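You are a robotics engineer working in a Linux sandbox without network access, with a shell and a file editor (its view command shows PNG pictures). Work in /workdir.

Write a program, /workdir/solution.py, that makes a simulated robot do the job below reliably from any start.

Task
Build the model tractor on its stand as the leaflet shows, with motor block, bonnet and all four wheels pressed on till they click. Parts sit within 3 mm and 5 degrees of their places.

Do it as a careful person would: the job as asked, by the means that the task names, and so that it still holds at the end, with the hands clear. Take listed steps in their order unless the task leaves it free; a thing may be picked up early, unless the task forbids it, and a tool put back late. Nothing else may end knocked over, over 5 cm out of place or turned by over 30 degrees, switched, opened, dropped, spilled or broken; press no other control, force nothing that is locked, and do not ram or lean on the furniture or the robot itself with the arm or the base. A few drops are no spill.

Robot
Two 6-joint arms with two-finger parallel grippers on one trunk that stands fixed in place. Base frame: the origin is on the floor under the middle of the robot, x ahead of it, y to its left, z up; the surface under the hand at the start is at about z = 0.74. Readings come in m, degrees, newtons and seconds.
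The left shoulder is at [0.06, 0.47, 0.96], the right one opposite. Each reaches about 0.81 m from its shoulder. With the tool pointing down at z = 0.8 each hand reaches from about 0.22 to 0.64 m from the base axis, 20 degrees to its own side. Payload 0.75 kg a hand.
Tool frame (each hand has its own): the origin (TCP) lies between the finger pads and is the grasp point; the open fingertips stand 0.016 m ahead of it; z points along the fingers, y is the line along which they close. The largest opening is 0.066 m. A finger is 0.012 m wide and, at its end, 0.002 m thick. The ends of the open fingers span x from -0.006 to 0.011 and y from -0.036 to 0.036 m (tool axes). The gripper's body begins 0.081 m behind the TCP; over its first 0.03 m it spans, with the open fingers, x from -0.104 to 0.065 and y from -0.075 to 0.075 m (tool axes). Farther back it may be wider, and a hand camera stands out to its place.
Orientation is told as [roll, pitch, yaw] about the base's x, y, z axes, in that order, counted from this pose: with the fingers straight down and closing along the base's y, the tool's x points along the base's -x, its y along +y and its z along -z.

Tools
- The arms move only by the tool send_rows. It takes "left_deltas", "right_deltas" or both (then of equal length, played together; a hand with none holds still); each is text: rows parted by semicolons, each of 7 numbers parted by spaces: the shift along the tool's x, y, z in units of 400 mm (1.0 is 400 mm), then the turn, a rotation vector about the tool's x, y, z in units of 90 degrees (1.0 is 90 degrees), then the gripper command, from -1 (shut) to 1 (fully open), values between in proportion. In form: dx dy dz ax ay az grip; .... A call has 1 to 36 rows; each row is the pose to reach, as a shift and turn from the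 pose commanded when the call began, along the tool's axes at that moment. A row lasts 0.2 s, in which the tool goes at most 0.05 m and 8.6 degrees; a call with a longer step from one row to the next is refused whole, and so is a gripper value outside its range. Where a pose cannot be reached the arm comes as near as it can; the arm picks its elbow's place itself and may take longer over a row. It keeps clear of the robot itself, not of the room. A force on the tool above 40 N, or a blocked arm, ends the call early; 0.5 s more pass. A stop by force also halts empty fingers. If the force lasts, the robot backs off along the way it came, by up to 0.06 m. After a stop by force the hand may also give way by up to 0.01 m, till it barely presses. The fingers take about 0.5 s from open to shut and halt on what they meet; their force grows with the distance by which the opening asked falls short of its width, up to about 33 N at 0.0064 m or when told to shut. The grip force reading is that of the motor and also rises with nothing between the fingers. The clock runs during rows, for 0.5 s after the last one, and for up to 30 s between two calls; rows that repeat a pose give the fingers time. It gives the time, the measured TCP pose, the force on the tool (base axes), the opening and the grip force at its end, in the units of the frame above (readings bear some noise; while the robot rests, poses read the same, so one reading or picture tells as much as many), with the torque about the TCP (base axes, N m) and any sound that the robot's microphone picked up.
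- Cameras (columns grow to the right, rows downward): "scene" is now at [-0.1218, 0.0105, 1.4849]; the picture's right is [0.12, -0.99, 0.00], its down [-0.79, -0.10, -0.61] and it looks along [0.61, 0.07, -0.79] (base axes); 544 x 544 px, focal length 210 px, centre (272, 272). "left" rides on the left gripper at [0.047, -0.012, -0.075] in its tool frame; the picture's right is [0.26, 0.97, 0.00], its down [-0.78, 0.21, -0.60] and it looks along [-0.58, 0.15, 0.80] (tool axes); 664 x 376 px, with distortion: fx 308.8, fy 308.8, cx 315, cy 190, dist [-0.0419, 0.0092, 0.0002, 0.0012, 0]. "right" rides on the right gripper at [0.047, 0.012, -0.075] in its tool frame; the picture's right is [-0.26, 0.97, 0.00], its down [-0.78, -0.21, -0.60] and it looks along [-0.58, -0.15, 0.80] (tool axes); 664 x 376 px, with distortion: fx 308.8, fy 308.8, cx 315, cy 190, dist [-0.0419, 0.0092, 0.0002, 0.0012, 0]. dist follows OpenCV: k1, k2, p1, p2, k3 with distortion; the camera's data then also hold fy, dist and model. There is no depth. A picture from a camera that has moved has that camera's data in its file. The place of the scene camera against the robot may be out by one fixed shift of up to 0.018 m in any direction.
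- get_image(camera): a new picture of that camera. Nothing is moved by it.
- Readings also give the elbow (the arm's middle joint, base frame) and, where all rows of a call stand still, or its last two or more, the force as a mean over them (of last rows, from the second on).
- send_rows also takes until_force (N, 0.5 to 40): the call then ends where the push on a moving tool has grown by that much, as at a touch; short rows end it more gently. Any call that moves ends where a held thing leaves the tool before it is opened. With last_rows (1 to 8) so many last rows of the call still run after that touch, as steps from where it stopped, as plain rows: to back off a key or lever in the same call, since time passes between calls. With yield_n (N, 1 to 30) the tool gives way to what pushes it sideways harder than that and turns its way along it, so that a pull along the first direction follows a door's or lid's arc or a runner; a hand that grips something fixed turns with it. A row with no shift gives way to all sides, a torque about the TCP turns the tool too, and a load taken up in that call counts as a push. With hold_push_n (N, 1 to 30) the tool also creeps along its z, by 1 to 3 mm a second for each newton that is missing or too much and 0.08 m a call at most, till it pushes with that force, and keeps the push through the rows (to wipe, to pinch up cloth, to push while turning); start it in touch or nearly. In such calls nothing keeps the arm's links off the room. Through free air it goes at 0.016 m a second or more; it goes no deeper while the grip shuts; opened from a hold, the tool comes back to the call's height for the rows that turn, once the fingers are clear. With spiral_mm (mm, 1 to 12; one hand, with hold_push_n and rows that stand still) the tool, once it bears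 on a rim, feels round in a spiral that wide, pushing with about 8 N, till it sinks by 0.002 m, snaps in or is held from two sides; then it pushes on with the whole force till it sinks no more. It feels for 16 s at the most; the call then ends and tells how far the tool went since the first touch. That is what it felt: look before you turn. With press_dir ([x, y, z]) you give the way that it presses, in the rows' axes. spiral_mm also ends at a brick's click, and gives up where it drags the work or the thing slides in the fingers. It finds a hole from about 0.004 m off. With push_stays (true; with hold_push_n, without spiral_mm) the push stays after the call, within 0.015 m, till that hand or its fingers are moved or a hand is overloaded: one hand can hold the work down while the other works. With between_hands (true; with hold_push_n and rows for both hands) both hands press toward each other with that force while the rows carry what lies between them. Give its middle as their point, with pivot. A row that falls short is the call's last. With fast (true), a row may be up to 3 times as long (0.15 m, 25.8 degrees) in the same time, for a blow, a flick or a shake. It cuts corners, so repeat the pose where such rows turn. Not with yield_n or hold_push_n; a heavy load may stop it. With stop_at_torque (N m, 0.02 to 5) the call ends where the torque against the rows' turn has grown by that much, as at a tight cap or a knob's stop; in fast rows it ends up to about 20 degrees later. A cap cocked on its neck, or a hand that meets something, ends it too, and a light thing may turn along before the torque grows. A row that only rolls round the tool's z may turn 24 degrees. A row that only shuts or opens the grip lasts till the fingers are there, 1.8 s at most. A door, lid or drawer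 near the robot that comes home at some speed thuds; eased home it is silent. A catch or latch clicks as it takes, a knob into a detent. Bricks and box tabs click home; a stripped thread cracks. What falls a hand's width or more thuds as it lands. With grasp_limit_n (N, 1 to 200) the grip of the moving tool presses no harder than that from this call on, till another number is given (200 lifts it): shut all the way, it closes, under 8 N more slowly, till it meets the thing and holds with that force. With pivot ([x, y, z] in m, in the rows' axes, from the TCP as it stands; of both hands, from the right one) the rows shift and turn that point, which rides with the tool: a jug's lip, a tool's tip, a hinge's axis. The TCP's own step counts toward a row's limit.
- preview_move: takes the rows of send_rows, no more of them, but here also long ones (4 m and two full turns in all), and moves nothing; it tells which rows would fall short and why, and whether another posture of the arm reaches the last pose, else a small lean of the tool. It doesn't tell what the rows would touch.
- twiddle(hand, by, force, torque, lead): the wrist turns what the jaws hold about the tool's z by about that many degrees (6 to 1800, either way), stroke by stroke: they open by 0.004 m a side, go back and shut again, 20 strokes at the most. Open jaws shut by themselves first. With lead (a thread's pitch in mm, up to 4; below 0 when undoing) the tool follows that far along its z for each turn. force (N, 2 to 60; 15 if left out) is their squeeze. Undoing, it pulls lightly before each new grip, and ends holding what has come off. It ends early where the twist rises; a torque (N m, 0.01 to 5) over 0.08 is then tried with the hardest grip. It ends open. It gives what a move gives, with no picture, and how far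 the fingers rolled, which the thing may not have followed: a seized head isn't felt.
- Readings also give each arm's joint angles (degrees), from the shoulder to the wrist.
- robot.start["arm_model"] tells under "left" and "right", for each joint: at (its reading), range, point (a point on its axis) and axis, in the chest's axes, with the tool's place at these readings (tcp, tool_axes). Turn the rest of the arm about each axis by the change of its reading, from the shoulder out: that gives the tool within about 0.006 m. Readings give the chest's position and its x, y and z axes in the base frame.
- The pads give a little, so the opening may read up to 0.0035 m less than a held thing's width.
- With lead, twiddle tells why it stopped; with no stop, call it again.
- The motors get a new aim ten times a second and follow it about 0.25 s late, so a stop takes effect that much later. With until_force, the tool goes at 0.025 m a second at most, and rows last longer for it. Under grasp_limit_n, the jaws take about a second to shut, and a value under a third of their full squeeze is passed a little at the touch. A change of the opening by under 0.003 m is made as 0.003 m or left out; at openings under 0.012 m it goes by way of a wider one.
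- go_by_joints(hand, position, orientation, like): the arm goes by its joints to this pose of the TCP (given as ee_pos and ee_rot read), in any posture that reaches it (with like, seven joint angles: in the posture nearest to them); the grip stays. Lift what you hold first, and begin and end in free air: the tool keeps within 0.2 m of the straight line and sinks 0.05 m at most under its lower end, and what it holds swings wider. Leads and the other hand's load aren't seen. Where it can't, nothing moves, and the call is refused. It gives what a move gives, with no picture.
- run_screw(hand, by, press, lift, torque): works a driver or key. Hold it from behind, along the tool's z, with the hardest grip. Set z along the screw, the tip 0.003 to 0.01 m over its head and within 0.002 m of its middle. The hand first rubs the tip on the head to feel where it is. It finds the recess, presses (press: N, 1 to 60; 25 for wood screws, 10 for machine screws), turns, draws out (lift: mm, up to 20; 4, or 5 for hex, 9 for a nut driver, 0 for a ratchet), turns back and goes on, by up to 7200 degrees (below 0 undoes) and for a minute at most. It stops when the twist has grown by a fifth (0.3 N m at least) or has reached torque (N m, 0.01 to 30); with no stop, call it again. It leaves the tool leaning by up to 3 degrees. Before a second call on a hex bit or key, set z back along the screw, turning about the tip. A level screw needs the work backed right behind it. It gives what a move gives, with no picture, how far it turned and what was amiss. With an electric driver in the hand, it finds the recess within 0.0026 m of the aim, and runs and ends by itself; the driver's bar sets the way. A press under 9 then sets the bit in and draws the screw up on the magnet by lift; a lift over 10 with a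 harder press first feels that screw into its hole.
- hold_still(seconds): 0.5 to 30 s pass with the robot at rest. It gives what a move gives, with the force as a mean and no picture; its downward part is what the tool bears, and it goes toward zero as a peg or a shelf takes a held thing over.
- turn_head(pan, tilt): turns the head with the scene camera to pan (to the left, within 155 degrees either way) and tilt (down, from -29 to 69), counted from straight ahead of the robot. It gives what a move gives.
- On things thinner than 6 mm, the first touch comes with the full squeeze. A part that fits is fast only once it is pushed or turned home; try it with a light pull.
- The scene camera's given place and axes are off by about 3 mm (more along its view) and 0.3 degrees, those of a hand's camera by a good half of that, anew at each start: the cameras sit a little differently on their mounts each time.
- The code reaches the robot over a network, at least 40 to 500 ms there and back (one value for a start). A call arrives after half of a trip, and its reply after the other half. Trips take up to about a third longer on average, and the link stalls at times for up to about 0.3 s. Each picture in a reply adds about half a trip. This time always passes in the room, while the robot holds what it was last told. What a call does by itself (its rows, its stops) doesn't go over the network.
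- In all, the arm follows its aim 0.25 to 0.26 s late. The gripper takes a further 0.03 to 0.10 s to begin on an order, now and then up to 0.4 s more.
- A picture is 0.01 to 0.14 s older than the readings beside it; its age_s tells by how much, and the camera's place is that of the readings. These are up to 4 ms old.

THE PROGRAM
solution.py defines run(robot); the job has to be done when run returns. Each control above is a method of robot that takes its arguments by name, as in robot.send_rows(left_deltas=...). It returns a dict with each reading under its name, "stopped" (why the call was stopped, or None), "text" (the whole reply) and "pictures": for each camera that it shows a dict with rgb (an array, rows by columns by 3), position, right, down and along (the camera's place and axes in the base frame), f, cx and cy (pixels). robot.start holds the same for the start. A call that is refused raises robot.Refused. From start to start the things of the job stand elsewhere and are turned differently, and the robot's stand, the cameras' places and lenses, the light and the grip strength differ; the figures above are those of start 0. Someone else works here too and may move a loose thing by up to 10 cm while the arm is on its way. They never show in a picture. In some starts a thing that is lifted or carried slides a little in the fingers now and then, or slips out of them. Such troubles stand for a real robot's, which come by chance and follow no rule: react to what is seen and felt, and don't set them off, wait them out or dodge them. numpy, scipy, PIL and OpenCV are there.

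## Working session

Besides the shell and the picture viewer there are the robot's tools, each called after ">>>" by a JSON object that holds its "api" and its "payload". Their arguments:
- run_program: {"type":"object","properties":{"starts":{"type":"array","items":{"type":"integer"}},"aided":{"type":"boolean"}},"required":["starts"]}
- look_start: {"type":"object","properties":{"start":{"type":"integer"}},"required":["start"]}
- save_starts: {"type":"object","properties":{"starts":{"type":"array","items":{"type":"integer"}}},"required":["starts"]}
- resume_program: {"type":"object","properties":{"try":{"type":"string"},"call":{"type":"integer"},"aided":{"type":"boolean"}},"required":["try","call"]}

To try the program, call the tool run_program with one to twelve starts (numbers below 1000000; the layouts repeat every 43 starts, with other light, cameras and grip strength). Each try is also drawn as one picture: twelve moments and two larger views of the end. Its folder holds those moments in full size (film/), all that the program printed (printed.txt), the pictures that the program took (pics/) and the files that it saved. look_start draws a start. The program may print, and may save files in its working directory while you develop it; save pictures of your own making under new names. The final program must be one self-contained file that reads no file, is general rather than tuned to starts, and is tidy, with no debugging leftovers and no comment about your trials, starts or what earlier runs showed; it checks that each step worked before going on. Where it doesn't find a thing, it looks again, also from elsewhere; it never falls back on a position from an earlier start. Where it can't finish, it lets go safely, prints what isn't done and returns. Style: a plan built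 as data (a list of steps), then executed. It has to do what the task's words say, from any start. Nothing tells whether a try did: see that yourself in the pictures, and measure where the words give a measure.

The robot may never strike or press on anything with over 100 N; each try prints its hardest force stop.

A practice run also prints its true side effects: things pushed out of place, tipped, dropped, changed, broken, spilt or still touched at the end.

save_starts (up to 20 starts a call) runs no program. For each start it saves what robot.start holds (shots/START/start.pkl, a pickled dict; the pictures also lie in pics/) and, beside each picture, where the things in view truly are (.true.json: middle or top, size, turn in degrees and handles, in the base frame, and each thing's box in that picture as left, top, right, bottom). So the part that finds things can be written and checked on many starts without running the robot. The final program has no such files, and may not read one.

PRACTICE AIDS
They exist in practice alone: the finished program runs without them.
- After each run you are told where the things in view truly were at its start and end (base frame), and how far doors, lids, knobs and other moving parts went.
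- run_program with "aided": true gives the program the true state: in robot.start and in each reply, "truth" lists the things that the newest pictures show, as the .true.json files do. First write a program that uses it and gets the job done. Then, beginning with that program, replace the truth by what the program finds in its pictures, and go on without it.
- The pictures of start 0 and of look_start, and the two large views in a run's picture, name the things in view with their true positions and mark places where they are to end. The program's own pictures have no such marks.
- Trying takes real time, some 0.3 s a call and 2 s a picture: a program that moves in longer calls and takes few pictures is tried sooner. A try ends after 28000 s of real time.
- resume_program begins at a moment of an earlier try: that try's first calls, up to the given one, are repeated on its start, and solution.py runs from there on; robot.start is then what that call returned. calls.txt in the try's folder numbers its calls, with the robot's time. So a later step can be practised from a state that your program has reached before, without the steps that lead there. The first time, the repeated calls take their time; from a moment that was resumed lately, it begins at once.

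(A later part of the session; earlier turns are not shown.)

```bash
cd /workdir; cat src/l_plan.py src/k_build.py
```

```text
# ---------------------------------------------------------------- the plan

ATTEMPTS = 5


@dataclass
class Step:
    name: str
    action: callable
    details: tuple = ()


def fit(kind, place, side=''):
    """The step that puts one part on its place, which is given in the tractor's axes."""
    return Step(f'fit the {side}{kind.name}', Builder.fit, (kind, place))


ON_DASH, ON_BONNET = shift(-20.0, 0, 80.2), shift(31.5, 0, 96.0)

PLAN = [
    Step('find the chassis and the parts', Builder.take_stock),
    Step('draw the stand within reach', Builder.draw_stand),
    fit(MOTOR, shift(23.0, 0, 66.0)),
    fit(GRILLE, shift(64.3, 0, 66.0)),
    fit(DASH, ON_DASH),
    fit(BONNET, ON_BONNET),
    fit(REAR_WHEEL, shift(-61.0, 38.0, 66.0) @ turn(X, -90), 'left '),
    fit(REAR_WHEEL, shift(-61.0, -38.0, 66.0) @ turn(X, 90), 'right '),
    Step('press the rear wheels home', Builder.press_wheels, (REAR_WHEEL,)),
    fit(FRONT_WHEEL, shift(58.3, 36.0, 48.0) @ turn(X, -90), 'left '),
    fit(FRONT_WHEEL, shift(58.3, -36.0, 48.0) @ turn(X, 90), 'right '),
    Step('press the front wheels home', Builder.press_wheels, (FRONT_WHEEL,)),
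    fit(BALLAST, shift(87.7, 0, 56.0)),
    fit(SEAT, shift(-60.6, 0, 80.2)),
    fit(MUDGUARD, shift(-61.0, 24.5, 80.2), 'left '),
    fit(MUDGUARD, shift(-61.0, -24.5, 80.2) @ turn(Z, 180), 'right '),
    fit(ROLL_BAR, shift(-86.3, 0, 80.2)),
    fit(STEERING_WHEEL, ON_DASH @ COLUMN),
    fit(AIR_CLEANER, ON_BONNET @ shift(-16.3, -4.6, 14)),
    fit(EXHAUST, ON_BONNET @ shift(18.7, 4.6, 14)),
    Step('check the whole tractor', Builder.check_all),
]


def run(robot):
    builder = Builder(robot, [step.details[0] for step in PLAN if step.action is Builder.fit])
    undone = list(itertools.dropwhile(builder.carry_out, PLAN))
    builder.withdraw()
    print('Not done: ' + ', '.join(step.name for step in undone) if undone else 'The tractor is built.')


# ---------------------------------------------------------------- building


class Fitting:
    """A held part at its place on the tractor. Heights count from that place, out along the pegs."""

    def __init__(self, bench, part, place):
        self.bench, self.rig, self.part, self.place = bench, bench.rig, part, place
        self.arm, self.helper = part.parent, bench.rig.other(part.parent)
        self.tip, self.clicks_before = part.kind.travel, bench.rig.clicks

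    @property
    def where(self):
        return self.bench.chassis.pose @ self.place

    @property
    def way(self):
        return self.where[:3, 2]

    @property
    def offset(self):
        return inverse(self.where) @ self.part.pose

    @property
    def height(self):
        return self.offset[2, 3]

    @property
    def clicked(self):
        return self.rig.clicks > self.clicks_before

    def tool_at(self, height, aside=0.0):
        return self.where @ shift(*Z * height + aside) @ inverse(self.part.local)

    def watch(self):
        """Measures the part and the chassis from the hand that holds it. True if the chassis was seen."""
        picture = self.rig.picture(self.arm)
        self.bench.watch_load(self.arm, picture)
        return self.bench.watch_chassis(self.arm, picture, self.part)

    def witness(self):
        """Measures both from the other hand; it looks at a wheel's inner face."""
        bench, point = self.bench, self.where[:3, 3] + self.way * 15
        azimuth = wrap(heading(swing(X, self.way)) - bearing(self.helper, point)) if self.part.kind in WHEELS else 0.0
        seen = False
        with suppress(Trouble):
            picture = bench.look(self.helper, point, 190, azimuth=azimuth, lean=27)
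            self.part.loosen(spread(0.7, 0.7), self.part.level)
            seen = (bench.watch_chassis(self.helper, picture, self.part)
                    and bench.measure(self.helper, picture, self.part, others=[bench.chassis]))
        bench.park(self.helper)
        return seen

    def push(self, newtons, radius=0.0):
        """Pushes along the pegs, circling meanwhile round the present spot."""
        steps = circle(radius * np.linspace(0.3, 1.7, 17).clip(0, 1), 17, 2) @ self.where[:3, :3].T if radius else []
        self.bench.lean_on(self.arm, -self.way * newtons, self.part.local[:3, 3], steps)

    def engage(self):
        """Lowers the part from just over the pegs and, if it lands on them, feels round. True if it has gone on."""
        for clearance in (18, 11, 4):
            self.bench.creep(self.arm, self.tool_at(self.tip + clearance))
        self.bench.move(self.arm, [self.tool_at(self.tip - 0.5)], 3.0)
        self.push(5)
        if self.height > self.tip - 3.5:
            self.bench.feel_round(self.arm, -self.way, self.part.local[:3, 3])
        self.bench.chassis.loosen(spread((1, 1, 0), (0, 0, 0.5)), self.bench.chassis.pose)
        return self.height <= self.tip - 3 and np.linalg.norm(self.offset[:2, 3]) < 6

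    def slide_on(self):
        """True if the part has gone all the way down, or as far as its catch."""
        for newtons, radius in ((4, 0.0), (6, 1.5), (8, 2.5)):
            if not self.clicked and (newtons < 5 or self.height > 2.5):
                self.push(newtons, radius)
        self.relax()
        self.watch()
        return self.clicked or (self.height < (4.5 if self.part.kind.clicks else 2.5) and np.linalg.norm(self.offset[:2, 3]) < 4)

    def relax(self):
        self.bench.move(self.arm, [self.arm.pose], 4.0)

    def brace_poses(self):
        """Where the other hand's shut fingertips can hold the stand's plate down, across from a wheel; the best first."""
        chassis, (x, y) = self.bench.chassis, self.place[:2, 3]
        tools, costs = [], []
        for along in (0, 25, -25, 50, -50, 75, -75):
            spot = apply(chassis.pose, (np.clip(x + along, -92, 92), -np.sign(y) * 52, 8))
            for turned in itertools.product(range(0, 360, 30), (0, 15, 30, 45), range(0, 360, 45)):
                tools.append(shift(*spot) @ pointing(*turned) @ shift(*-FINGERTIP))
                costs.append(0.3 * abs(along) + max(0, self.bench.ground.front + 10 - spot[0]))
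        costs, space = costs + strain(self.helper, np.array(tools), 0.01), self.bench.space(None, self.arm)
        for index in np.argsort(costs)[:np.isfinite(costs).sum()]:
            lifted = moved(tools[index], Z * 10)
            if all(space.room(hand_model(0), lifted @ shift(z=-back)) > 7 for back in (0, 30, 70)):
                yield tools[index]

    @contextmanager
    def stand_held(self):
        """A wheel is pressed on from the side, so meanwhile the other hand keeps the stand from sliding."""
        bench, helper = self.bench, self.helper
        self.rig.grip(helper, 0)
        for tool in itertools.islice(self.brace_poses(), 0, 40, 5):
            near = moved(tool, Z * 12) @ shift(z=-16)
            if bench.route(helper, near)[1] < 5:
                break
        else:
            yield
            return
        bench.travel(helper, near)
        bench.creep(helper, moved(tool, Z * 10))
        bench.move(helper, [moved(tool, -Z * 2)], 4.0)
        bench.drive(helper, [helper.orders_for([helper.joints])[-1] + helper.sag(self.way * 4 - Z * 18, FINGERTIP)], 6.0)
        try:
            bench.chassis.loosen(spread((1, 1, 0), (0, 0, 0.5)), bench.chassis.pose)
            self.watch()
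            yield
        finally:
            bench.move(helper, [helper.pose, moved(tool, Z * 10), near], 8.0)

    def press_home(self):
        """Pushes harder and harder till the part clicks."""
        start = self.height
        for newtons in (9, 12, 15, 18, 21, 24, 27):
            if not self.clicked and self.height > start - 6:
                self.push(newtons)
        self.relax()
        return self.clicked

    def draw_back(self):
        """Takes the part straight off the pegs."""
        self.bench.move(self.arm, [moved(self.arm.pose, self.way * max(0, self.tip + 20 - self.height))], 5.0)
        self.rig.resync(self.arm)
        self.arm.anchor()

    def attempt(self):
        """True if the part has been put on; otherwise it is over the pegs again. Wheels are pressed home later."""
        wheel = self.part.kind in WHEELS
        with self.stand_held() if wheel else nullcontext():
            done = self.engage() and self.slide_on() and (wheel or not self.part.kind.clicks or self.press_home())
            if not done:
                self.draw_back()
        self.part.caught = self.clicked
        return done

    def carry_out(self):
        self.bench.park(self.helper)
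        self.bench.travel(self.arm, self.tool_at(self.tip + 25))
        for attempt in range(4):
            seen = self.watch()
            if attempt or not seen or self.part.kind is REAR_WHEEL:
                seen = self.witness() or seen
            if not seen:
                self.bench.refind_chassis([self.helper], park=False)
                self.bench.park(self.helper)
                self.watch()
            if self.attempt():
                return
        raise Trouble(f'the {self.part.kind.name} does not go on')


class Squeeze:
    """Both hands press a pair of wheels home, with shut fingertips on the hubs. Their pushes cancel, so the stand stays."""

    def __init__(self, bench, wheels):
        self.bench, self.rig, self.wheels = bench, bench.rig, wheels

    def bearing_on(self, arm, wheel):
        """How an arm can best bear on a wheel's hub: the cost, the tool's pose on the chassis and the point of the touch."""
        chassis, space = self.bench.chassis.pose, self.bench.space(None)
        hub, out = apply(chassis @ wheel.place, Z * (2 * wheel.model.middle[2] + 1)), (chassis @ wheel.place)[:3, 2]
        ways = np.array(list(itertools.product(range(-45, 46, 15), (30, 40, 50, 60), range(0, 360, 45))))
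        turns = [pointing(heading(swing(X, -out)) + aside, lean, roll) for aside, lean, roll in ways]
        points = [FINGERTIP + X * np.clip(-15 * out @ turned[:3, 0], -5, 5) for turned in turns]
        tools = np.array([shift(*hub) @ turned @ shift(*-point) for turned, point in zip(turns, points)])
        costs = strain(arm, tools, 0) + 0.4 * abs(ways[:, 0]) + abs(ways[:, 1] - 48) + 5 * abs(np.sin(np.radians(ways[:, 2])))
        for index in np.argsort(costs)[:np.isfinite(costs).sum()]:
            if all(space.room(hand_model(0), moved(tools[index], out * mm) @ shift(z=-back)) > least
                   for mm, back, least in ((5, 0, 3), (14, 0, 8), (22, 20, 8))):
                return costs[index], inverse(chassis) @ tools[index], points[index]
        return np.inf, None, None

    def touch(self, arm, wheel, tool):
        """Brings the fingertips onto the hub."""
        def tool_at(mm):
            return self.bench.chassis.pose @ moved(tool, wheel.place[:3, 2] * mm)

        self.rig.grip(arm, 0)
        self.bench.travel(arm, tool_at(22) @ shift(z=-12))
        self.bench.watch_chassis(arm, self.rig.picture(arm))
        for mm in (15, 7):
            self.bench.creep(arm, tool_at(mm))
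        self.bench.move(arm, [tool_at(-3)], 4.0)

    def press(self, pushes):
        """Pushes harder and harder till both wheels have clicked. pushes: for each arm its way and its point."""
        rests = {arm: arm.orders_for([arm.joints])[-1] for arm in pushes}
        sags = {arm: arm.sag(*push) for arm, push in pushes.items()}
        for newtons in range(6, 31, 3):
            before = self.rig.clicks
            stopped = self.rig.command_together({arm: rests[arm] + newtons * sags[arm] for arm in pushes})
            for wheel in [wheel for wheel in self.wheels if not wheel.caught][:self.rig.clicks - before]:
                wheel.caught = True
            if stopped or all(wheel.caught for wheel in self.wheels):
                break
        self.rig.command_together({arm: rests[arm] - 4 * sags[arm] for arm in pushes})

    def carry_out(self):
        bench = self.bench
        options = [[(arm, wheel, *self.bearing_on(arm, wheel)) for arm, wheel in zip(bench.arms, wheels)]
                   for wheels in itertools.permutations(self.wheels)]
        sides = min(options, key=lambda sides: sum(side[2] for side in sides))
        if any(tool is None for _, _, _, tool, _ in sides):
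            raise Trouble('the hands cannot reach both hubs')
        for arm, wheel, _, tool, _ in sides:
            self.touch(arm, wheel, tool)
        outs = {arm: (bench.chassis.pose @ wheel.place)[:3, 2] for arm, wheel, *_ in sides}
        self.press({arm: (-outs[arm], point) for arm, *_, point in sides})
        for arm, out in outs.items():
            bench.move(arm, [moved(arm.pose, out * 20) @ shift(z=-12)], 8.0)


class Builder(Handler):
    """The steps of the job."""

    def take_stock(self):
        for arm in self.arms:
            self.calibrate(arm)
        pictures = self.overview()
        for picture in pictures:
            self.ground.add(picture)
        self.floor, self.far = self.ground.heights(), self.ground.front + 385
        self.survey(pictures)

    @staticmethod
    def beyond_plate(where, points):
        """How far points of the table lie outside the plate of a stand at this pose."""
        return (abs((points - where[:2, 3]) @ where[:2, :2]) - (105, 62)).max(-1)

    def stand_goal(self):
        """Where the stand should be: clear of the boards and the table's edge, with the awkward places in a hand's reach
        and the middle of the tractor in that of both."""
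        stand, nearest = self.chassis, max(340.0, self.ground.front + 68)
        obstacles = np.vstack([CELLS[self.ground.boards], self.space(stand).points[:, :2]])
        awkward = [[shift(90, 0, 80) @ pointing(0, 8, roll) for roll in (0, 180)],
                   *([shift(-61, 27 * side, 90) @ pointing(90 * side, 15) @ shift(*-FINGERTIP)] for side in SIDES)]
        middle = np.array([shift(25, 0, 130) @ pointing(0, lean, roll) for lean in (-15, 0, 15) for roll in (0, 180)])

        def clearance(where):
            return self.beyond_plate(where, obstacles).min(initial=20)

        def cost(step):
            where = moved(stand.pose, step)
            spares = [max(arm.spare(where @ np.array(tools)).max() for arm in self.arms) for tools in awkward]
            room = min(clearance(moved(stand.pose, step * share)) for share in (0.25, 0.5, 0.75, 1))
            return (sum(1.5 * max(0, 17 - spare) for spare in spares) + 0.3 * max(0, self.ground.front + 85 - where[0, 3])
                    + sum(np.clip(12 - arm.spare(where @ middle).max(), 0, 25) for arm in self.arms)
                    + 0.2 * abs(where[0, 3] - 352) + 0.15 * abs(where[1, 3]) + 0.05 * abs(step[1])
                    + 3 * max(0, min(6, clearance(stand.pose)) - room) + 10 * step.any())

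        steps = itertools.product(np.minimum(0, nearest + np.arange(0, 25, 6) - stand.pose[0, 3]), range(-80, 81, 10), [0])
        return moved(stand.pose, min(np.array([(0, 0, 0), *steps]), key=cost))

    def draw_stand(self):
        """Slides the stand over the table to where the hands can work on all of the tractor."""
        stand, goal = self.chassis, self.stand_goal()
        step = (goal - stand.pose)[:3, 3]
        if not step.any():
            return
        planner = self.planner(stand, goal)
        hold = planner.first_pick(stand.pose)
        if hold.arm is None:
            raise Trouble('there is no way to take hold of the stand')
        arm, newtons = hold.arm, 6.0
        self.ground.clear(self.beyond_plate(stand.pose, CELLS) < 8)
        self.pick(stand, hold)
        for _ in range(30):
            left = (goal - stand.pose)[:3, 3] @ unit(step)
            if left < 6:
                break
            aim = moved(goal @ inverse(stand.local), -unit(step) * max(0.4 * left, left - 22))
            self.drive(arm, [arm.orders_for([arm.angles(aim)])[-1] + arm.sag(unit(step) * newtons + Z * 4, FINGERTIP)], 8.0)
            newtons = np.clip(newtons + 0.25 * (aim - arm.pose)[:3, 3] @ unit(step), 0, 18)
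        self.move(arm, [arm.pose], 5.0)
        self.let_go(arm, stand)
        self.refind_chassis(self.arms)
        if apart(stand.pose, goal)[0] > 30:
            raise Trouble('the stand did not follow the hand')

    def watch_chassis(self, arm, picture, *in_front):
        self.chassis.loosen(spread((0.2, 0.2, 0), (0, 0, 0.1)), self.chassis.pose)
        return self.measure(arm, picture.without(in_front), self.chassis, spans=(10, 6, 4, 3, 2, 2))

    def mount(self, part, place):
        """Notes that a part is on its place, or with None that it is not."""
        part.place = place
        fitted = [solid.at(part.place) for part in self.parts if part.place is not None for solid in part.model.solids]
        self.chassis.model = Model(CHASSIS.model.solids + fitted)

    def pictures_of(self, point, arm):
        """Pictures of a point on the tractor, one after the other, at first from where this hand is."""
        if arm:
            yield arm, self.rig.picture(arm)
        nearer = self.nearer_arm(point)
        for arm, roll in ((nearer, 0), (self.rig.other(nearer), 0), (nearer, 90 * nearer.side)):
            self.park(self.rig.other(arm))
            yield arm, self.look(arm, point, 165, lean=12, roll=roll)

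    def sits(self, part, place, arm=None):
        """Whether pictures show a part on its place. If not, the part is left with the pose that they show."""
        shifts = [shift(z=4), shift(z=8)] + [turn(Z, 180)] * (part.kind.turns == 1)
        astray, slack = 0, 6.0 if part.kind in WHEELS else 2.5
        for arm, picture in self.pictures_of(apply(self.chassis.pose @ place, part.model.middle), arm):
            where = self.chassis.pose @ place
            part.restart(self.chassis, place, spread((0.5, 0.5, 1.5), 1.5), where)
            if self.watch_chassis(arm, picture, part) and self.measure(
                    arm, picture, part, [where @ step for step in shifts], least=0.2, others=[self.chassis]):
                offset = inverse(place) @ part.local
                if (np.linalg.norm(offset[:3, 3]) < slack and angle(offset[:3, 2], Z) < 2 * slack
                        and part.kind.alike(offset, np.eye(4), 30)):
                    return True
                astray += 1
                if astray == 2:
                    return False
        part.hand_to(None)
        return False

    def put_on(self, part, place):
        """Puts a loose part on its place, and gives that place as the part has been turned."""
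        hold = self.fetch(part, place)
        place = inverse(self.chassis.pose) @ hold.where
        try:
            Fitting(self, part, place).carry_out()
        except Trouble:
            if part.parent is hold.arm:
                part.shunned.append(hold.grasp)
            elif np.linalg.norm((part.pose - hold.where)[:2, 3]) < 15:
                self.sits(part, place)
            raise
        self.let_go(hold.arm, part)
        if not part.caught and not self.sits(part, place, hold.arm):
            raise Trouble(f'the {part.kind.name} does not sit on its place')
        return place

    def fit(self, kind, place):
        """Takes the nearest loose part of this kind and puts it on its place."""
        part = min((part for part in self.parts if part.kind is kind and part.place is None),
                   key=lambda part: np.linalg.norm(part.middle - apply(self.chassis.pose, place[:3, 3])))
        try:
            self.mount(part, self.put_on(part, place))
        except Trouble:
            part.failures += 1
            with suppress(Trouble):
                if part.parent in self.arms:
                    self.set_aside(part, self.planner(part, self.chassis.pose @ place))
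            raise

    def press_wheels(self, kind):
        """Presses the pair of wheels of this kind home."""
        wheels = [part for part in self.parts if part.kind is kind]
        if not all(wheel.caught for wheel in wheels):
            Squeeze(self, wheels).carry_out()
            self.refind_chassis(self.arms[:1])
        if not all(wheel.caught for wheel in wheels):
            raise Trouble('not both wheels have clicked')

    def check_all(self):
        """Looks once more at each part that is not held by a catch, and puts it back if it has come off."""
        for part in self.parts:
            place = part.place
            if not part.kind.clicks:
                self.mount(part, None)
                if self.sits(part, place):
                    self.mount(part, place)
                else:
                    self.fit(part.kind, place)

    def recover(self):
        """Frees the hands after trouble, and makes sure of the chassis."""
        for arm in self.arms:
            part = self.load(arm)
            if part is self.chassis:
                self.let_go(arm, part)
            elif part:
                self.put(part, part.source)
            self.back_off(arm)
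        if self.chassis.found:
            self.refind_chassis([self.nearer_arm(self.chassis.middle)])

    def carry_out(self, step):
        """True if the step was done, in however many attempts."""
        for _ in range(ATTEMPTS):
            try:
                step.action(self, *step.details)
                return True
            except Trouble as trouble:
                print(f'{step.name}: {trouble}')
                with suppress(Trouble):
                    self.recover()
        return False

    def withdraw(self):
        for arm in self.arms:
            with suppress(Trouble):
                self.park(arm)
```

```bash
cd /workdir; cat src/i_skills.py src/j_handle.py
```

```text
# ---------------------------------------------------------------- looking and moving

WIDE_SEARCH = (14, 10, 8, 5, 3, 2, 2)


class Trouble(Exception):
    """A step cannot be done as things stand."""


class Bench:
    """The robot at the table: what it knows of the things, and how it looks at them and moves among them."""

    def __init__(self, robot, kinds):
        self.rig = Rig(robot)
        self.belief, self.arms = self.rig.belief, self.rig.arms
        self.chassis = Thing(self.belief, CHASSIS)
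        self.parts = [Thing(self.belief, kind) for kind in kinds]
        self.ground, self.floor, self.far = Ground(), np.full(CELLS.shape[:2], TABLE + 100), 640.0
        self.cradles = {kind: [] for kind in kinds}

    @property
    def things(self):
        """All that is known to stand somewhere; fitted parts count as part of the chassis."""
        return [thing for thing in (self.chassis, *self.parts) if thing.found and thing.place is None]

    def load(self, arm):
        return next((thing for thing in self.things if thing.parent is arm), None)

    def space(self, without, hand=None, far=0.0):
        clouds = [apply(thing.pose, thing.model.shell) for thing in self.things if thing is not without]
        if hand:
            clouds.append(apply(hand.pose, hand_cloud(round(hand.gap, -1))))
        return Space(clouds, self.floor, max(far, self.far))

    def check_load(self, arm):
        """Notices when the hand has lost its load, which is then taken to lie below it."""
        load = self.load(arm)
        if load and arm.gap < load.held_gap - 7:
            below = load.kind.standing(pose(load.pose[:3, :3]), *load.middle[:2], BOARD)
            load.restart(None, below, spread(20, 20), below)
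            raise Trouble(f'the {load.kind.name} slipped out of the fingers')

    def drive(self, arm, orders, pace):
        """Commands joint angles. True if the motion was stopped."""
        stopped = self.rig.command(arm, orders, pace)
        self.check_load(arm)
        return stopped

    def move(self, arm, path, pace):
        return self.drive(arm, arm.orders_for([arm.angles(tool) for tool in path]), pace)

    def creep(self, arm, goal):
        """A short leg through free air. The next one counts from where the hand has truly come to rest."""
        if not self.move(arm, [goal], 6.0) and apart(arm.pose, goal)[0] < 6:
            arm.anchor()

    def lean_on(self, arm, force, point, steps=()):
        """Pushes with this force at a point in the tool, and meanwhile takes these steps across it."""
        order = arm.orders_for([arm.joints])[-1] + arm.sag(force, point)
        laps = [order + arm.sway(step, point, unit(force)) + arm.sag(0.2 * step, point) for step in steps]
        self.drive(arm, [order, *laps, order], 5.0)

    def feel_round(self, arm, way, point):
        """Lets the robot feel round for a hole. It is told to press aslant, so that the soft arm pushes along the way."""
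        press = unit(arm.point_motion(point)[0] @ arm.sag(way, point))
        self.rig.play({arm: [arm.aim] * 10}, hold_push_n=4, spiral_mm=4, press_dir=(press @ arm.aim[:3, :3]).tolist())
        arm.lose_aim()
        self.check_load(arm)
        self.rig.resync(arm)

    def route(self, arm, goal):
        load = self.load(arm)
        bodies = [(hand_model(round(max(arm.gap, arm.opening))), np.eye(4))] + ([(load.model, load.local)] if load else [])
        return self.space(load, self.rig.other(arm), max(arm.pose[0, 3], goal[0, 3]) + 40).route(arm, goal, bodies)

    def travel(self, arm, goal):
        self.rig.resync(arm)
        path, shortfall = self.route(arm, goal)
        if path is None:
            raise Trouble('there is no free way for the hand')
        arm.trim = np.zeros(6)
        pace = 10.0 if shortfall > 3 else 28.0 if self.load(arm) else 42.0
        if self.drive(arm, arm.orders_for(path), pace) or apart(arm.pose, goal)[0] > 22:
            arm.lose_aim()
            raise Trouble('the hand was held up on its way')
        arm.anchor()

    def back_off(self, arm):
        """Draws a hand that is close to something back along its fingers."""
        behind = arm.pose @ shift(z=-30)
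        if self.space(self.load(arm)).room(hand_model(round(arm.gap)), arm.pose) < 10 and arm.reaches(behind):
            self.move(arm, [behind], 6.0)

    def park(self, arm):
        home = shift(300, arm.side * 360, 1020) @ pointing(-arm.side * 20)
        if apart(arm.pose, home)[0] > 40:
            self.travel(arm, home)

    def viewpoint(self, arm, point, distance, azimuth=0.0, lean=0.0, roll=0.0):
        """A free tool pose, as near as may be to the one asked for, that shows the point between the fingertips."""
        eye = arm.camera.local[:3, 3]
        sight = unit(np.array([0, 0, 15.0]) - eye)
        space = self.space(self.load(arm), self.rig.other(arm), point[0] + 20)
        options = itertools.product(range(-36, 49, 12), (1, 0.75, 0.5, 0), (0, 30, 70, 120))
        for more_lean, share, farther in sorted(options, key=lambda o: abs(o[0]) + (1 - o[1]) * 35 + o[2] * 0.4):
            turned = pointing(bearing(arm, point) + azimuth * share, lean + more_lean, roll * share)
            tool = shift(*point) @ turned @ shift(*-(eye + sight * (distance + farther)))
            if arm.spare(tool) > 4 and space.room(hand_model(WIDEST), tool) > 12:
                return tool
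        raise Trouble('there is no place to look from')

    def look(self, arm, point, distance, **direction):
        viewpoint = self.viewpoint(arm, np.array(point, float), distance, **direction)
        if arm.opening < WIDEST:
            self.rig.grip(arm, WIDEST)
        self.travel(arm, viewpoint)
        return self.rig.picture(arm)

    def measure(self, arm, picture, thing, jumps=(), spans=(8, 5, 3, 2, 2), least=0.25, others=(), start=None):
        """Fits the thing to the picture and, if enough of its edges are found, takes that in.
        jumps: other poses that it may have gone to unnoticed; one is believed if it fits clearly better."""
        expected, covariance, _ = self.belief.relation(arm.camera, thing)
        view = inverse(arm.camera.pose)
        others = [(other.model, view @ other.pose) for other in others]
        fit = fit_edges(picture, thing.model, expected, covariance, spans, start, others)
        if len(jumps):
            loose = thing.own(spread(4, 8), thing.level)
            rivals = [fit_edges(picture, thing.model, view @ jump, covariance + loose, spans, None, others) for jump in jumps]
            rival = max(rivals, key=lambda rival: rival.support * min(rival.edges, 0.8 * fit.edges + 10))
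            if rival.support > max(1.12 * fit.support + 0.02, least):
                thing.loosen(spread(4, 8), thing.level)
                fit = fit_edges(picture, thing.model, expected, covariance + loose, (3, 2), rival.in_camera, others)
        if fit.support < least:
            return False
        self.belief.absorb(arm.camera, thing, fit)
        picture.pose = arm.camera.pose
        return True

    def check_fingers(self, arm, picture):
        """Learns from the fingers' outline how the camera sits on the hand."""
        picture.blocked[:] = np.inf
        expected, covariance, _ = self.belief.relation(arm.camera, arm)
        fit = fit_edges(picture, finger_model(round(arm.gap, 1)), expected, covariance, (14, 10, 6, 3, 2))
        fit.information = fit.information * 0.3
        self.belief.absorb(arm.camera, arm, fit)
        self.rig.develop(arm, picture)

    def level_chassis(self, where, mm, degrees):
        """Starts afresh from the knowledge that the stand is flat on the table, near this pose."""
        where = shift(*where[:2, 3], TABLE) @ turn(Z, heading(where))
        self.chassis.restart(None, where, spread((mm, mm, 0.4), (0.05, 0.05, degrees)), where)

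    def seek_chassis(self, arm, picture):
        """Finds the chassis on its blue plate in a picture, however it is turned."""
        chassis, grid = self.chassis, picture.grid(4)
        blue = likeness(picture.tones(cv2.blur(picture.rgb, (5, 5))[grid[..., 1], grid[..., 0]]), COLOUR_NAMES.index('blue'))
        points = picture.ground(grid[(blue > 0.3) & picture.shows(grid)].tolist() + [[0, 0]])
        points = points[(points[:, 0] > 220) & (points[:, 0] < 680) & (abs(points[:, 1]) < 200)]
        if len(points) < 60:
            return False
        centre = chassis.pose[:3, 3] if chassis.found else np.median(points, axis=0)
        yaws = heading(chassis.pose) + np.arange(-32, 33, 8) if chassis.found else range(0, 360, 8)
        view = inverse(picture.pose)
        window = Window(picture, apply(view, centre + Z * 44), 190, 4.0)
        guesses = sorted((window.match(chassis.model, view @ shift(*centre) @ turn(Z, yaw)) for yaw in yaws),
                         key=lambda guess: -guess[0])
        fits = [fit_edges(picture, chassis.model, guess, spread(12, 5), (14, 12, *WIDE_SEARCH[1:])) for _, guess in guesses[:5]]
        best = max(fits, key=lambda fit: fit.support)
        if not chassis.found:
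            self.level_chassis(picture.pose @ best.in_camera, 40, 10)
        seen = best.edges > 200 and self.measure(arm, picture, chassis, (), (4, 3, 2, 2), 0.3, start=best.in_camera)
        chassis.found |= seen
        return seen

    def calibrate(self, arm):
        """Finds the chassis and, by seeing it from several sides, the arm's own errors."""
        self.park(self.rig.other(arm))
        for point in ((450, 0), (380, 0), (520, 0), (450, 60), (450, -60)):
            picture = self.look(arm, self.chassis.middle if self.chassis.found else (*point, 770), 290, azimuth=arm.side * 20)
            self.check_fingers(arm, picture)
            if self.seek_chassis(arm, picture):
                break
        else:
            raise Trouble('the chassis is not to be seen')
        for azimuth, lean, roll in ((0, 0, 0), (0, 10, 50), (0, 10, -50), (arm.side * 40, 25, 0), (0, 20, -arm.side * 100)):
            picture = self.look(arm, self.chassis.middle, 200, azimuth=azimuth, lean=lean, roll=roll)
            if not self.measure(arm, picture, self.chassis, spans=WIDE_SEARCH, least=0.35):
                self.seek_chassis(arm, picture)

    def refind_chassis(self, arms, park=True):
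        """Measures the chassis anew after it may have been shifted."""
        self.level_chassis(self.chassis.pose, 40, 10)
        for arm in arms:
            if park:
                self.park(self.rig.other(arm))
            views = ({}, {'lean': 15, 'roll': 50}, {'lean': 15, 'roll': -50})
            if not any(self.seek_chassis(arm, self.look(arm, self.chassis.middle, 220, **view)) for view in views):
                raise Trouble('the chassis is not to be seen')

    def overview(self):
        """Pictures of both sides of the table."""
        pictures = []
        for arm in self.arms[::-1]:
            self.park(self.rig.other(arm))
            for x, y in ((370, 90), (470, 170), (610, 160), (600, 340), (460, 370), (310, 400), (300, 230)):
                pictures.append(self.look(arm, (x, arm.side * y, BOARD), 270).without([self.chassis]))
        return pictures

    def survey(self, pictures):
        """Notes where these pictures show the parts that are still to be fitted."""
        pictures = [picture.without([]) for picture in pictures]
        loose = sorted((part for part in self.parts if part.place is None), key=lambda part: EASIEST_FIRST.index(part.kind))
        for part in loose:
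            part.found = False
        for part in loose:
            for sighting in self.sightings(part, pictures)[:1]:
                self.assume(part, sighting)
                for picture in pictures:
                    picture.block(part.model, part.pose)

    def sightings(self, part, pictures, near=None):
        """Where these pictures may show a part, the likeliest first."""
        sightings = []
        for point in candidates(pictures, part.kind, self.ground.front, 9):
            search = Search(pictures, part.kind, point)
            if search.pictures and (near is None or np.linalg.norm((point - near)[:2]) < 170):
                sightings = ranked(sightings + [search.refined(search.guesses(2))])
                if sightings[0].support > 0.36 * part.kind.contrast:
                    break
        return [sighting for sighting in sightings if sighting.support > 0.17 * part.kind.contrast]

    def assume(self, part, sighting):
        part.found = True
        part.restart(None, sighting.pose, spread(4, 6), sighting.pose)

    def nearer_arm(self, point):
        return min(self.arms, key=lambda arm: np.linalg.norm(arm.shoulder - point))

    def close_search(self, arm, part, views):
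        others = [thing for thing in self.things if thing is not part]
        pictures = [self.look(arm, part.middle, 135 + part.model.reach, **view).without(others) for view in views]
        search = Search(pictures, part.kind, part.middle)
        return search if len(search.pictures) == len(views) else None, pictures[-1]

    def inspect(self, part):
        """Makes sure from close pictures how a part lies. False if it is not where it was last seen."""
        arm = self.nearer_arm(part.middle)
        self.park(self.rig.other(arm))
        azimuths, leans = np.array([40.0, -25.0]) * arm.side * (-1) ** part.failures, (18, 3)
        if part.kind in WHEELS:
            along = np.degrees(np.arctan2(part.pose[1, 2], part.pose[0, 2])) - bearing(arm, part.middle)
            azimuths, leans = np.clip(wrap(along + np.array([0, 180])), -70, 70), (15, 15)
        search, picture = self.close_search(arm, part, [{'azimuth': a, 'lean': b} for a, b in zip(azimuths, leans)])
        ways = search.right_way_round(search.refined([Sighting(0, part.pose), *search.guesses(5)])) if search else []
        if not ways or ways[0].support < 0.22 * part.kind.contrast:
            return False
        ways = [way for way in ways if way.score > 0.85 * ways[0].score]
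        if len(ways) > 1:
            search, picture = self.close_search(arm, part, [{'lean': 5, 'roll': side * 125} for side in SIDES])
            if search:
                again = [search.polished(way.pose) for way in ways]
                ways = ranked(replace(new, score=old.score + new.score) for old, new in zip(ways, again))
        best = ways[0].pose
        if len(ways) > 1 and part.failures % 2 and part.kind.alike(best, part.pose, 30):
            best = ways[1].pose
        part.restart(arm.camera, inverse(arm.camera.pose) @ best, spread(1.2, 1.5), best @ shift(*part.model.middle))
        part.hand_to(None)
        self.measure(arm, picture, part, spans=(3, 2, 2), least=0.2 * part.kind.contrast)
        self.settle(part)
        return True

    def settle(self, thing):
        """Takes in that a thing's lowest point touches the table or a board."""
        foot = min(thing.model.extremes, key=lambda point: apply(thing.pose, point)[2])
        at, up = apply(thing.pose, foot), thing.pose[2, :3]
        levels = {min(BOARD, self.floor[cell_of(at + step * 9)]) for step in (X, -X, Y, -Y)}
        miss = min((level - at[2] for level in levels), key=abs)
        if abs(miss) < 6:
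            self.belief.constrain(None, thing, [np.r_[up, np.cross(foot, up)]], [miss], [0.8])

    def confirm(self, part, sightings):
        """Looks closely at the likeliest sightings till one proves to be the part."""
        for sighting in sightings[:3]:
            self.assume(part, sighting)
            if self.inspect(part):
                return True
        part.found = False
        return False

    def locate(self, part):
        """Finds a part where it was last, else round about, else anywhere on the table."""
        if part.found:
            point, arm = np.r_[part.middle[:2], BOARD], self.nearer_arm(part.middle)
            if self.inspect(part):
                return
            part.found = False
            pictures = [self.look(arm, point + step, 270).without(self.things) for step in circle(70, 4)]
            if self.confirm(part, self.sightings(part, pictures, point)):
                return
        pictures = self.overview()
        self.survey(pictures)
        others = [thing for thing in self.things if thing is not part]
        if not any(self.confirm(part, self.sightings(part, [picture.without(things) for picture in pictures]))
                   for things in (others, [])):
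            raise Trouble(f'the {part.kind.name} is not to be seen')


# ---------------------------------------------------------------- handling the parts


class Handler(Bench):
    """Picks parts up, sets them down, and turns them over on the table where it must."""

    def pick(self, part, hold):
        arm, name = hold.arm, part.kind.name
        grasp, squared = inverse(part.pose) @ hold.tool, inverse(part.pose) @ hold.where @ hold.grasp.tool
        self.park(self.rig.other(arm))
        space = self.space(part, far=part.middle[0] + 30)
        arm.opening = max((min(WIDEST, hold.grasp.width + more) for more in (20, 14, 8)),
                          key=lambda gap: min(4, space.room(hand_model(gap), hold.tool)))
        self.travel(arm, hold.tool @ shift(z=-32))
        picture = self.rig.picture(arm)
        part.loosen(spread((1, 1, 0.2), (0.3, 0.3, 1)), part.level)
        nudges = [moved(part.pose, step) for step in (0 * X, *circle(5, 6))]
        if not self.measure(arm, picture, part, nudges, least=0.2 * part.kind.contrast,
                            others=[self.chassis] * (part is not self.chassis)):
            raise Trouble(f'the {name} is no longer where it was')
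        goal, part.taken_by = part.pose @ grasp, hold.grasp
        for back in (23, 15):
            self.creep(arm, goal @ shift(z=-back))
        self.move(arm, [goal], 5.0)
        if (inverse(goal) @ arm.pose)[2, 3] < -3:
            arm.anchor()
            self.move(arm, [goal], 5.0)
        if (inverse(goal) @ arm.pose)[2, 3] < -5:
            self.move(arm, [goal @ shift(z=-36)], 10.0)
            raise Trouble(f'the fingers did not get round the {name}')
        self.rig.grip(arm, 0)
        if not -6 < arm.gap - hold.grasp.width < 4:
            self.let_go(arm, part)
            raise Trouble(f'the fingers did not close on the {name} as they should')
        self.take_over(arm, part, squared)

    def take_over(self, arm, part, grasp):
        """The fingers have centred the part and squared it with their pads."""
        part.source, part.held_gap = part.pose, arm.gap
        if part.on_edge and part.middle[2] < BOARD + part.model.extremes.max() + 3 and not self.cradle_under(part):
            self.cradles[part.kind].append(part.pose)
        part.hand_to(arm)
        part.loosen(spread((0.6, 4, 0.6), (8, 2, 5)), arm.pose @ shift(*FINGERTIP))
        contact = grasp @ shift(*FINGERTIP)
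        misses = -untwist(shift(*-FINGERTIP) @ part.local @ contact)
        self.belief.constrain(arm, part, adjoint(inverse(contact))[[1, 3, 5]], misses[[1, 3, 5]], (0.5, 0.04, 0.025))

    def cradle_under(self, part):
        return any(np.linalg.norm(apply(cradle, part.model.middle) - part.middle) < 15 for cradle in self.cradles[part.kind])

    def watch_load(self, arm, picture):
        """Sees how the part sits in the fingers now, even if it has slid."""
        part, tips = self.load(arm), arm.pose @ shift(*FINGERTIP)
        part.loosen(spread((0.4, 0.1, 0.4), (0.3, 1.5, 0.3)), tips)
        slides = [tips @ shift(x, 0, z) @ turn(Y, degrees) @ inverse(tips) @ part.pose
                  for x, z, degrees in ((0, 0, 0), (4, 0, 0), (-4, 0, 0), (0, 5, 0), (0, 0, 14), (0, 0, -14))]
        return self.measure(arm, picture, part, slides, least=0.18, others=[self.chassis])

    def let_go(self, arm, part):
        """Opens as far as there is room, and draws the fingers back."""
        if part.parent is arm:
            part.hand_to(None)
        space, tool = self.space(part, far=part.middle[0] + 30), arm.pose
        self.rig.grip(arm, max((min(WIDEST, round(arm.gap) + more) for more in (16, 11, 7, 5)),
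                               key=lambda gap: min(1.5, space.room(hand_model(gap), tool))))
        self.move(arm, [tool @ shift(z=-32)], 8.0)

    def put(self, part, where):
        """Sets a held part down at this pose."""
        arm = part.parent
        self.park(self.rig.other(arm))
        self.travel(arm, moved(where @ inverse(part.local), Z * 25))
        self.watch_load(arm, self.rig.picture(arm))
        goal = where @ inverse(part.local)
        for height in (15, 7):
            self.creep(arm, moved(goal, Z * height))
        self.move(arm, [moved(goal, -Z * 2.5)], 3.0)
        if part.on_edge and arm.pose[2, 3] > goal[2, 3] + 1.5:
            self.feel_round(arm, -Z, apply(inverse(arm.pose), part.middle - Z * part.model.extremes.max()))
            self.move(arm, [arm.pose], 4.0)
        self.let_go(arm, part)
        part.loosen(spread(1.5, 3), part.level)

    def stops_for(self, part):
        """Poses in which the part would rest safely: in an empty cradle, or on plain ground well away from everything."""
        clear = np.ones(CELLS.shape[:2], np.uint8)
        clear[cell_of(self.space(part).points)] = 0
        level, clear = self.ground.level_room(), cv2.distanceTransform(clear, cv2.DIST_L2, 5) * CELL
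        for cradle in self.cradles[part.kind]:
            if clear[cell_of(apply(cradle, part.model.middle))] > 15:
                yield from ((cradle @ way_round, 25) for way_round in (np.eye(4), shift(z=2 * part.model.middle[2]) @ turn(X, 180)))
        worth = np.minimum(level - 0.8 * part.model.reach, 15) + np.minimum(clear - part.model.reach, 45)
        worth[(level < 0.8 * part.model.reach + 4) | (clear < part.model.reach + 12) | (abs(CELLS[..., 1]) > 400)
              | (abs(CELLS[..., 0] - self.ground.front - 200) > 145)] = 0
        for _ in range(12):
            cell = np.unravel_index(worth.argmax(), worth.shape)
            if worth[cell] <= 0:
                break
            for lying, tipping in part.kind.rests:
                for turned in part.kind.unlike([turn(Z, yaw) @ lying for yaw in range(0, 360, 20)] if tipping > 8.5 else [], 7):
                    yield part.kind.standing(turned, *CELLS[cell], self.floor[cell]), 250 / tipping + (60 - worth[cell]) / 3
            worth[np.linalg.norm(CELLS - CELLS[cell], axis=2) < 80] = 0

    def planner(self, part, goal):
        return Planner(self.arms, part.kind, goal, lambda: self.stops_for(part), self.space(part, far=part.middle[0] + 30),
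                       part.shunned)

    def set_aside(self, part, planner):
        """Puts a held part where it can best be taken again."""
        stop = planner.stop(part.parent, part.grasp)
        self.put(part, stop.where if stop.arm else part.source)

    def fetch(self, part, place):
        """Gets the part into a hand so that it can be put on its place, and gives that hold."""
        for _ in range(6):
            on_pegs = part.parent is self.chassis
            if on_pegs:
                part.hand_to(None)
            else:
                self.locate(part)
            planner = self.planner(part, self.chassis.pose @ place)
            hold = planner.pick(part.pose)
            if hold.arm is None:
                raise Trouble(f'there is no way to take the {part.kind.name}')
            self.pick(part, hold)
            self.move(hold.arm, [moved(hold.arm.pose, 30 * (part.pose[:3, 2] if on_pegs else Z))], 8.0)
            self.watch_load(hold.arm, self.rig.picture(hold.arm))
            last = planner.to_goal(hold.arm, part.grasp, LEEWAY)
            if last.arm:
                return last
            self.set_aside(part, planner)
        raise Trouble(f'the {part.kind.name} could not be brought into a usable grip')
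```

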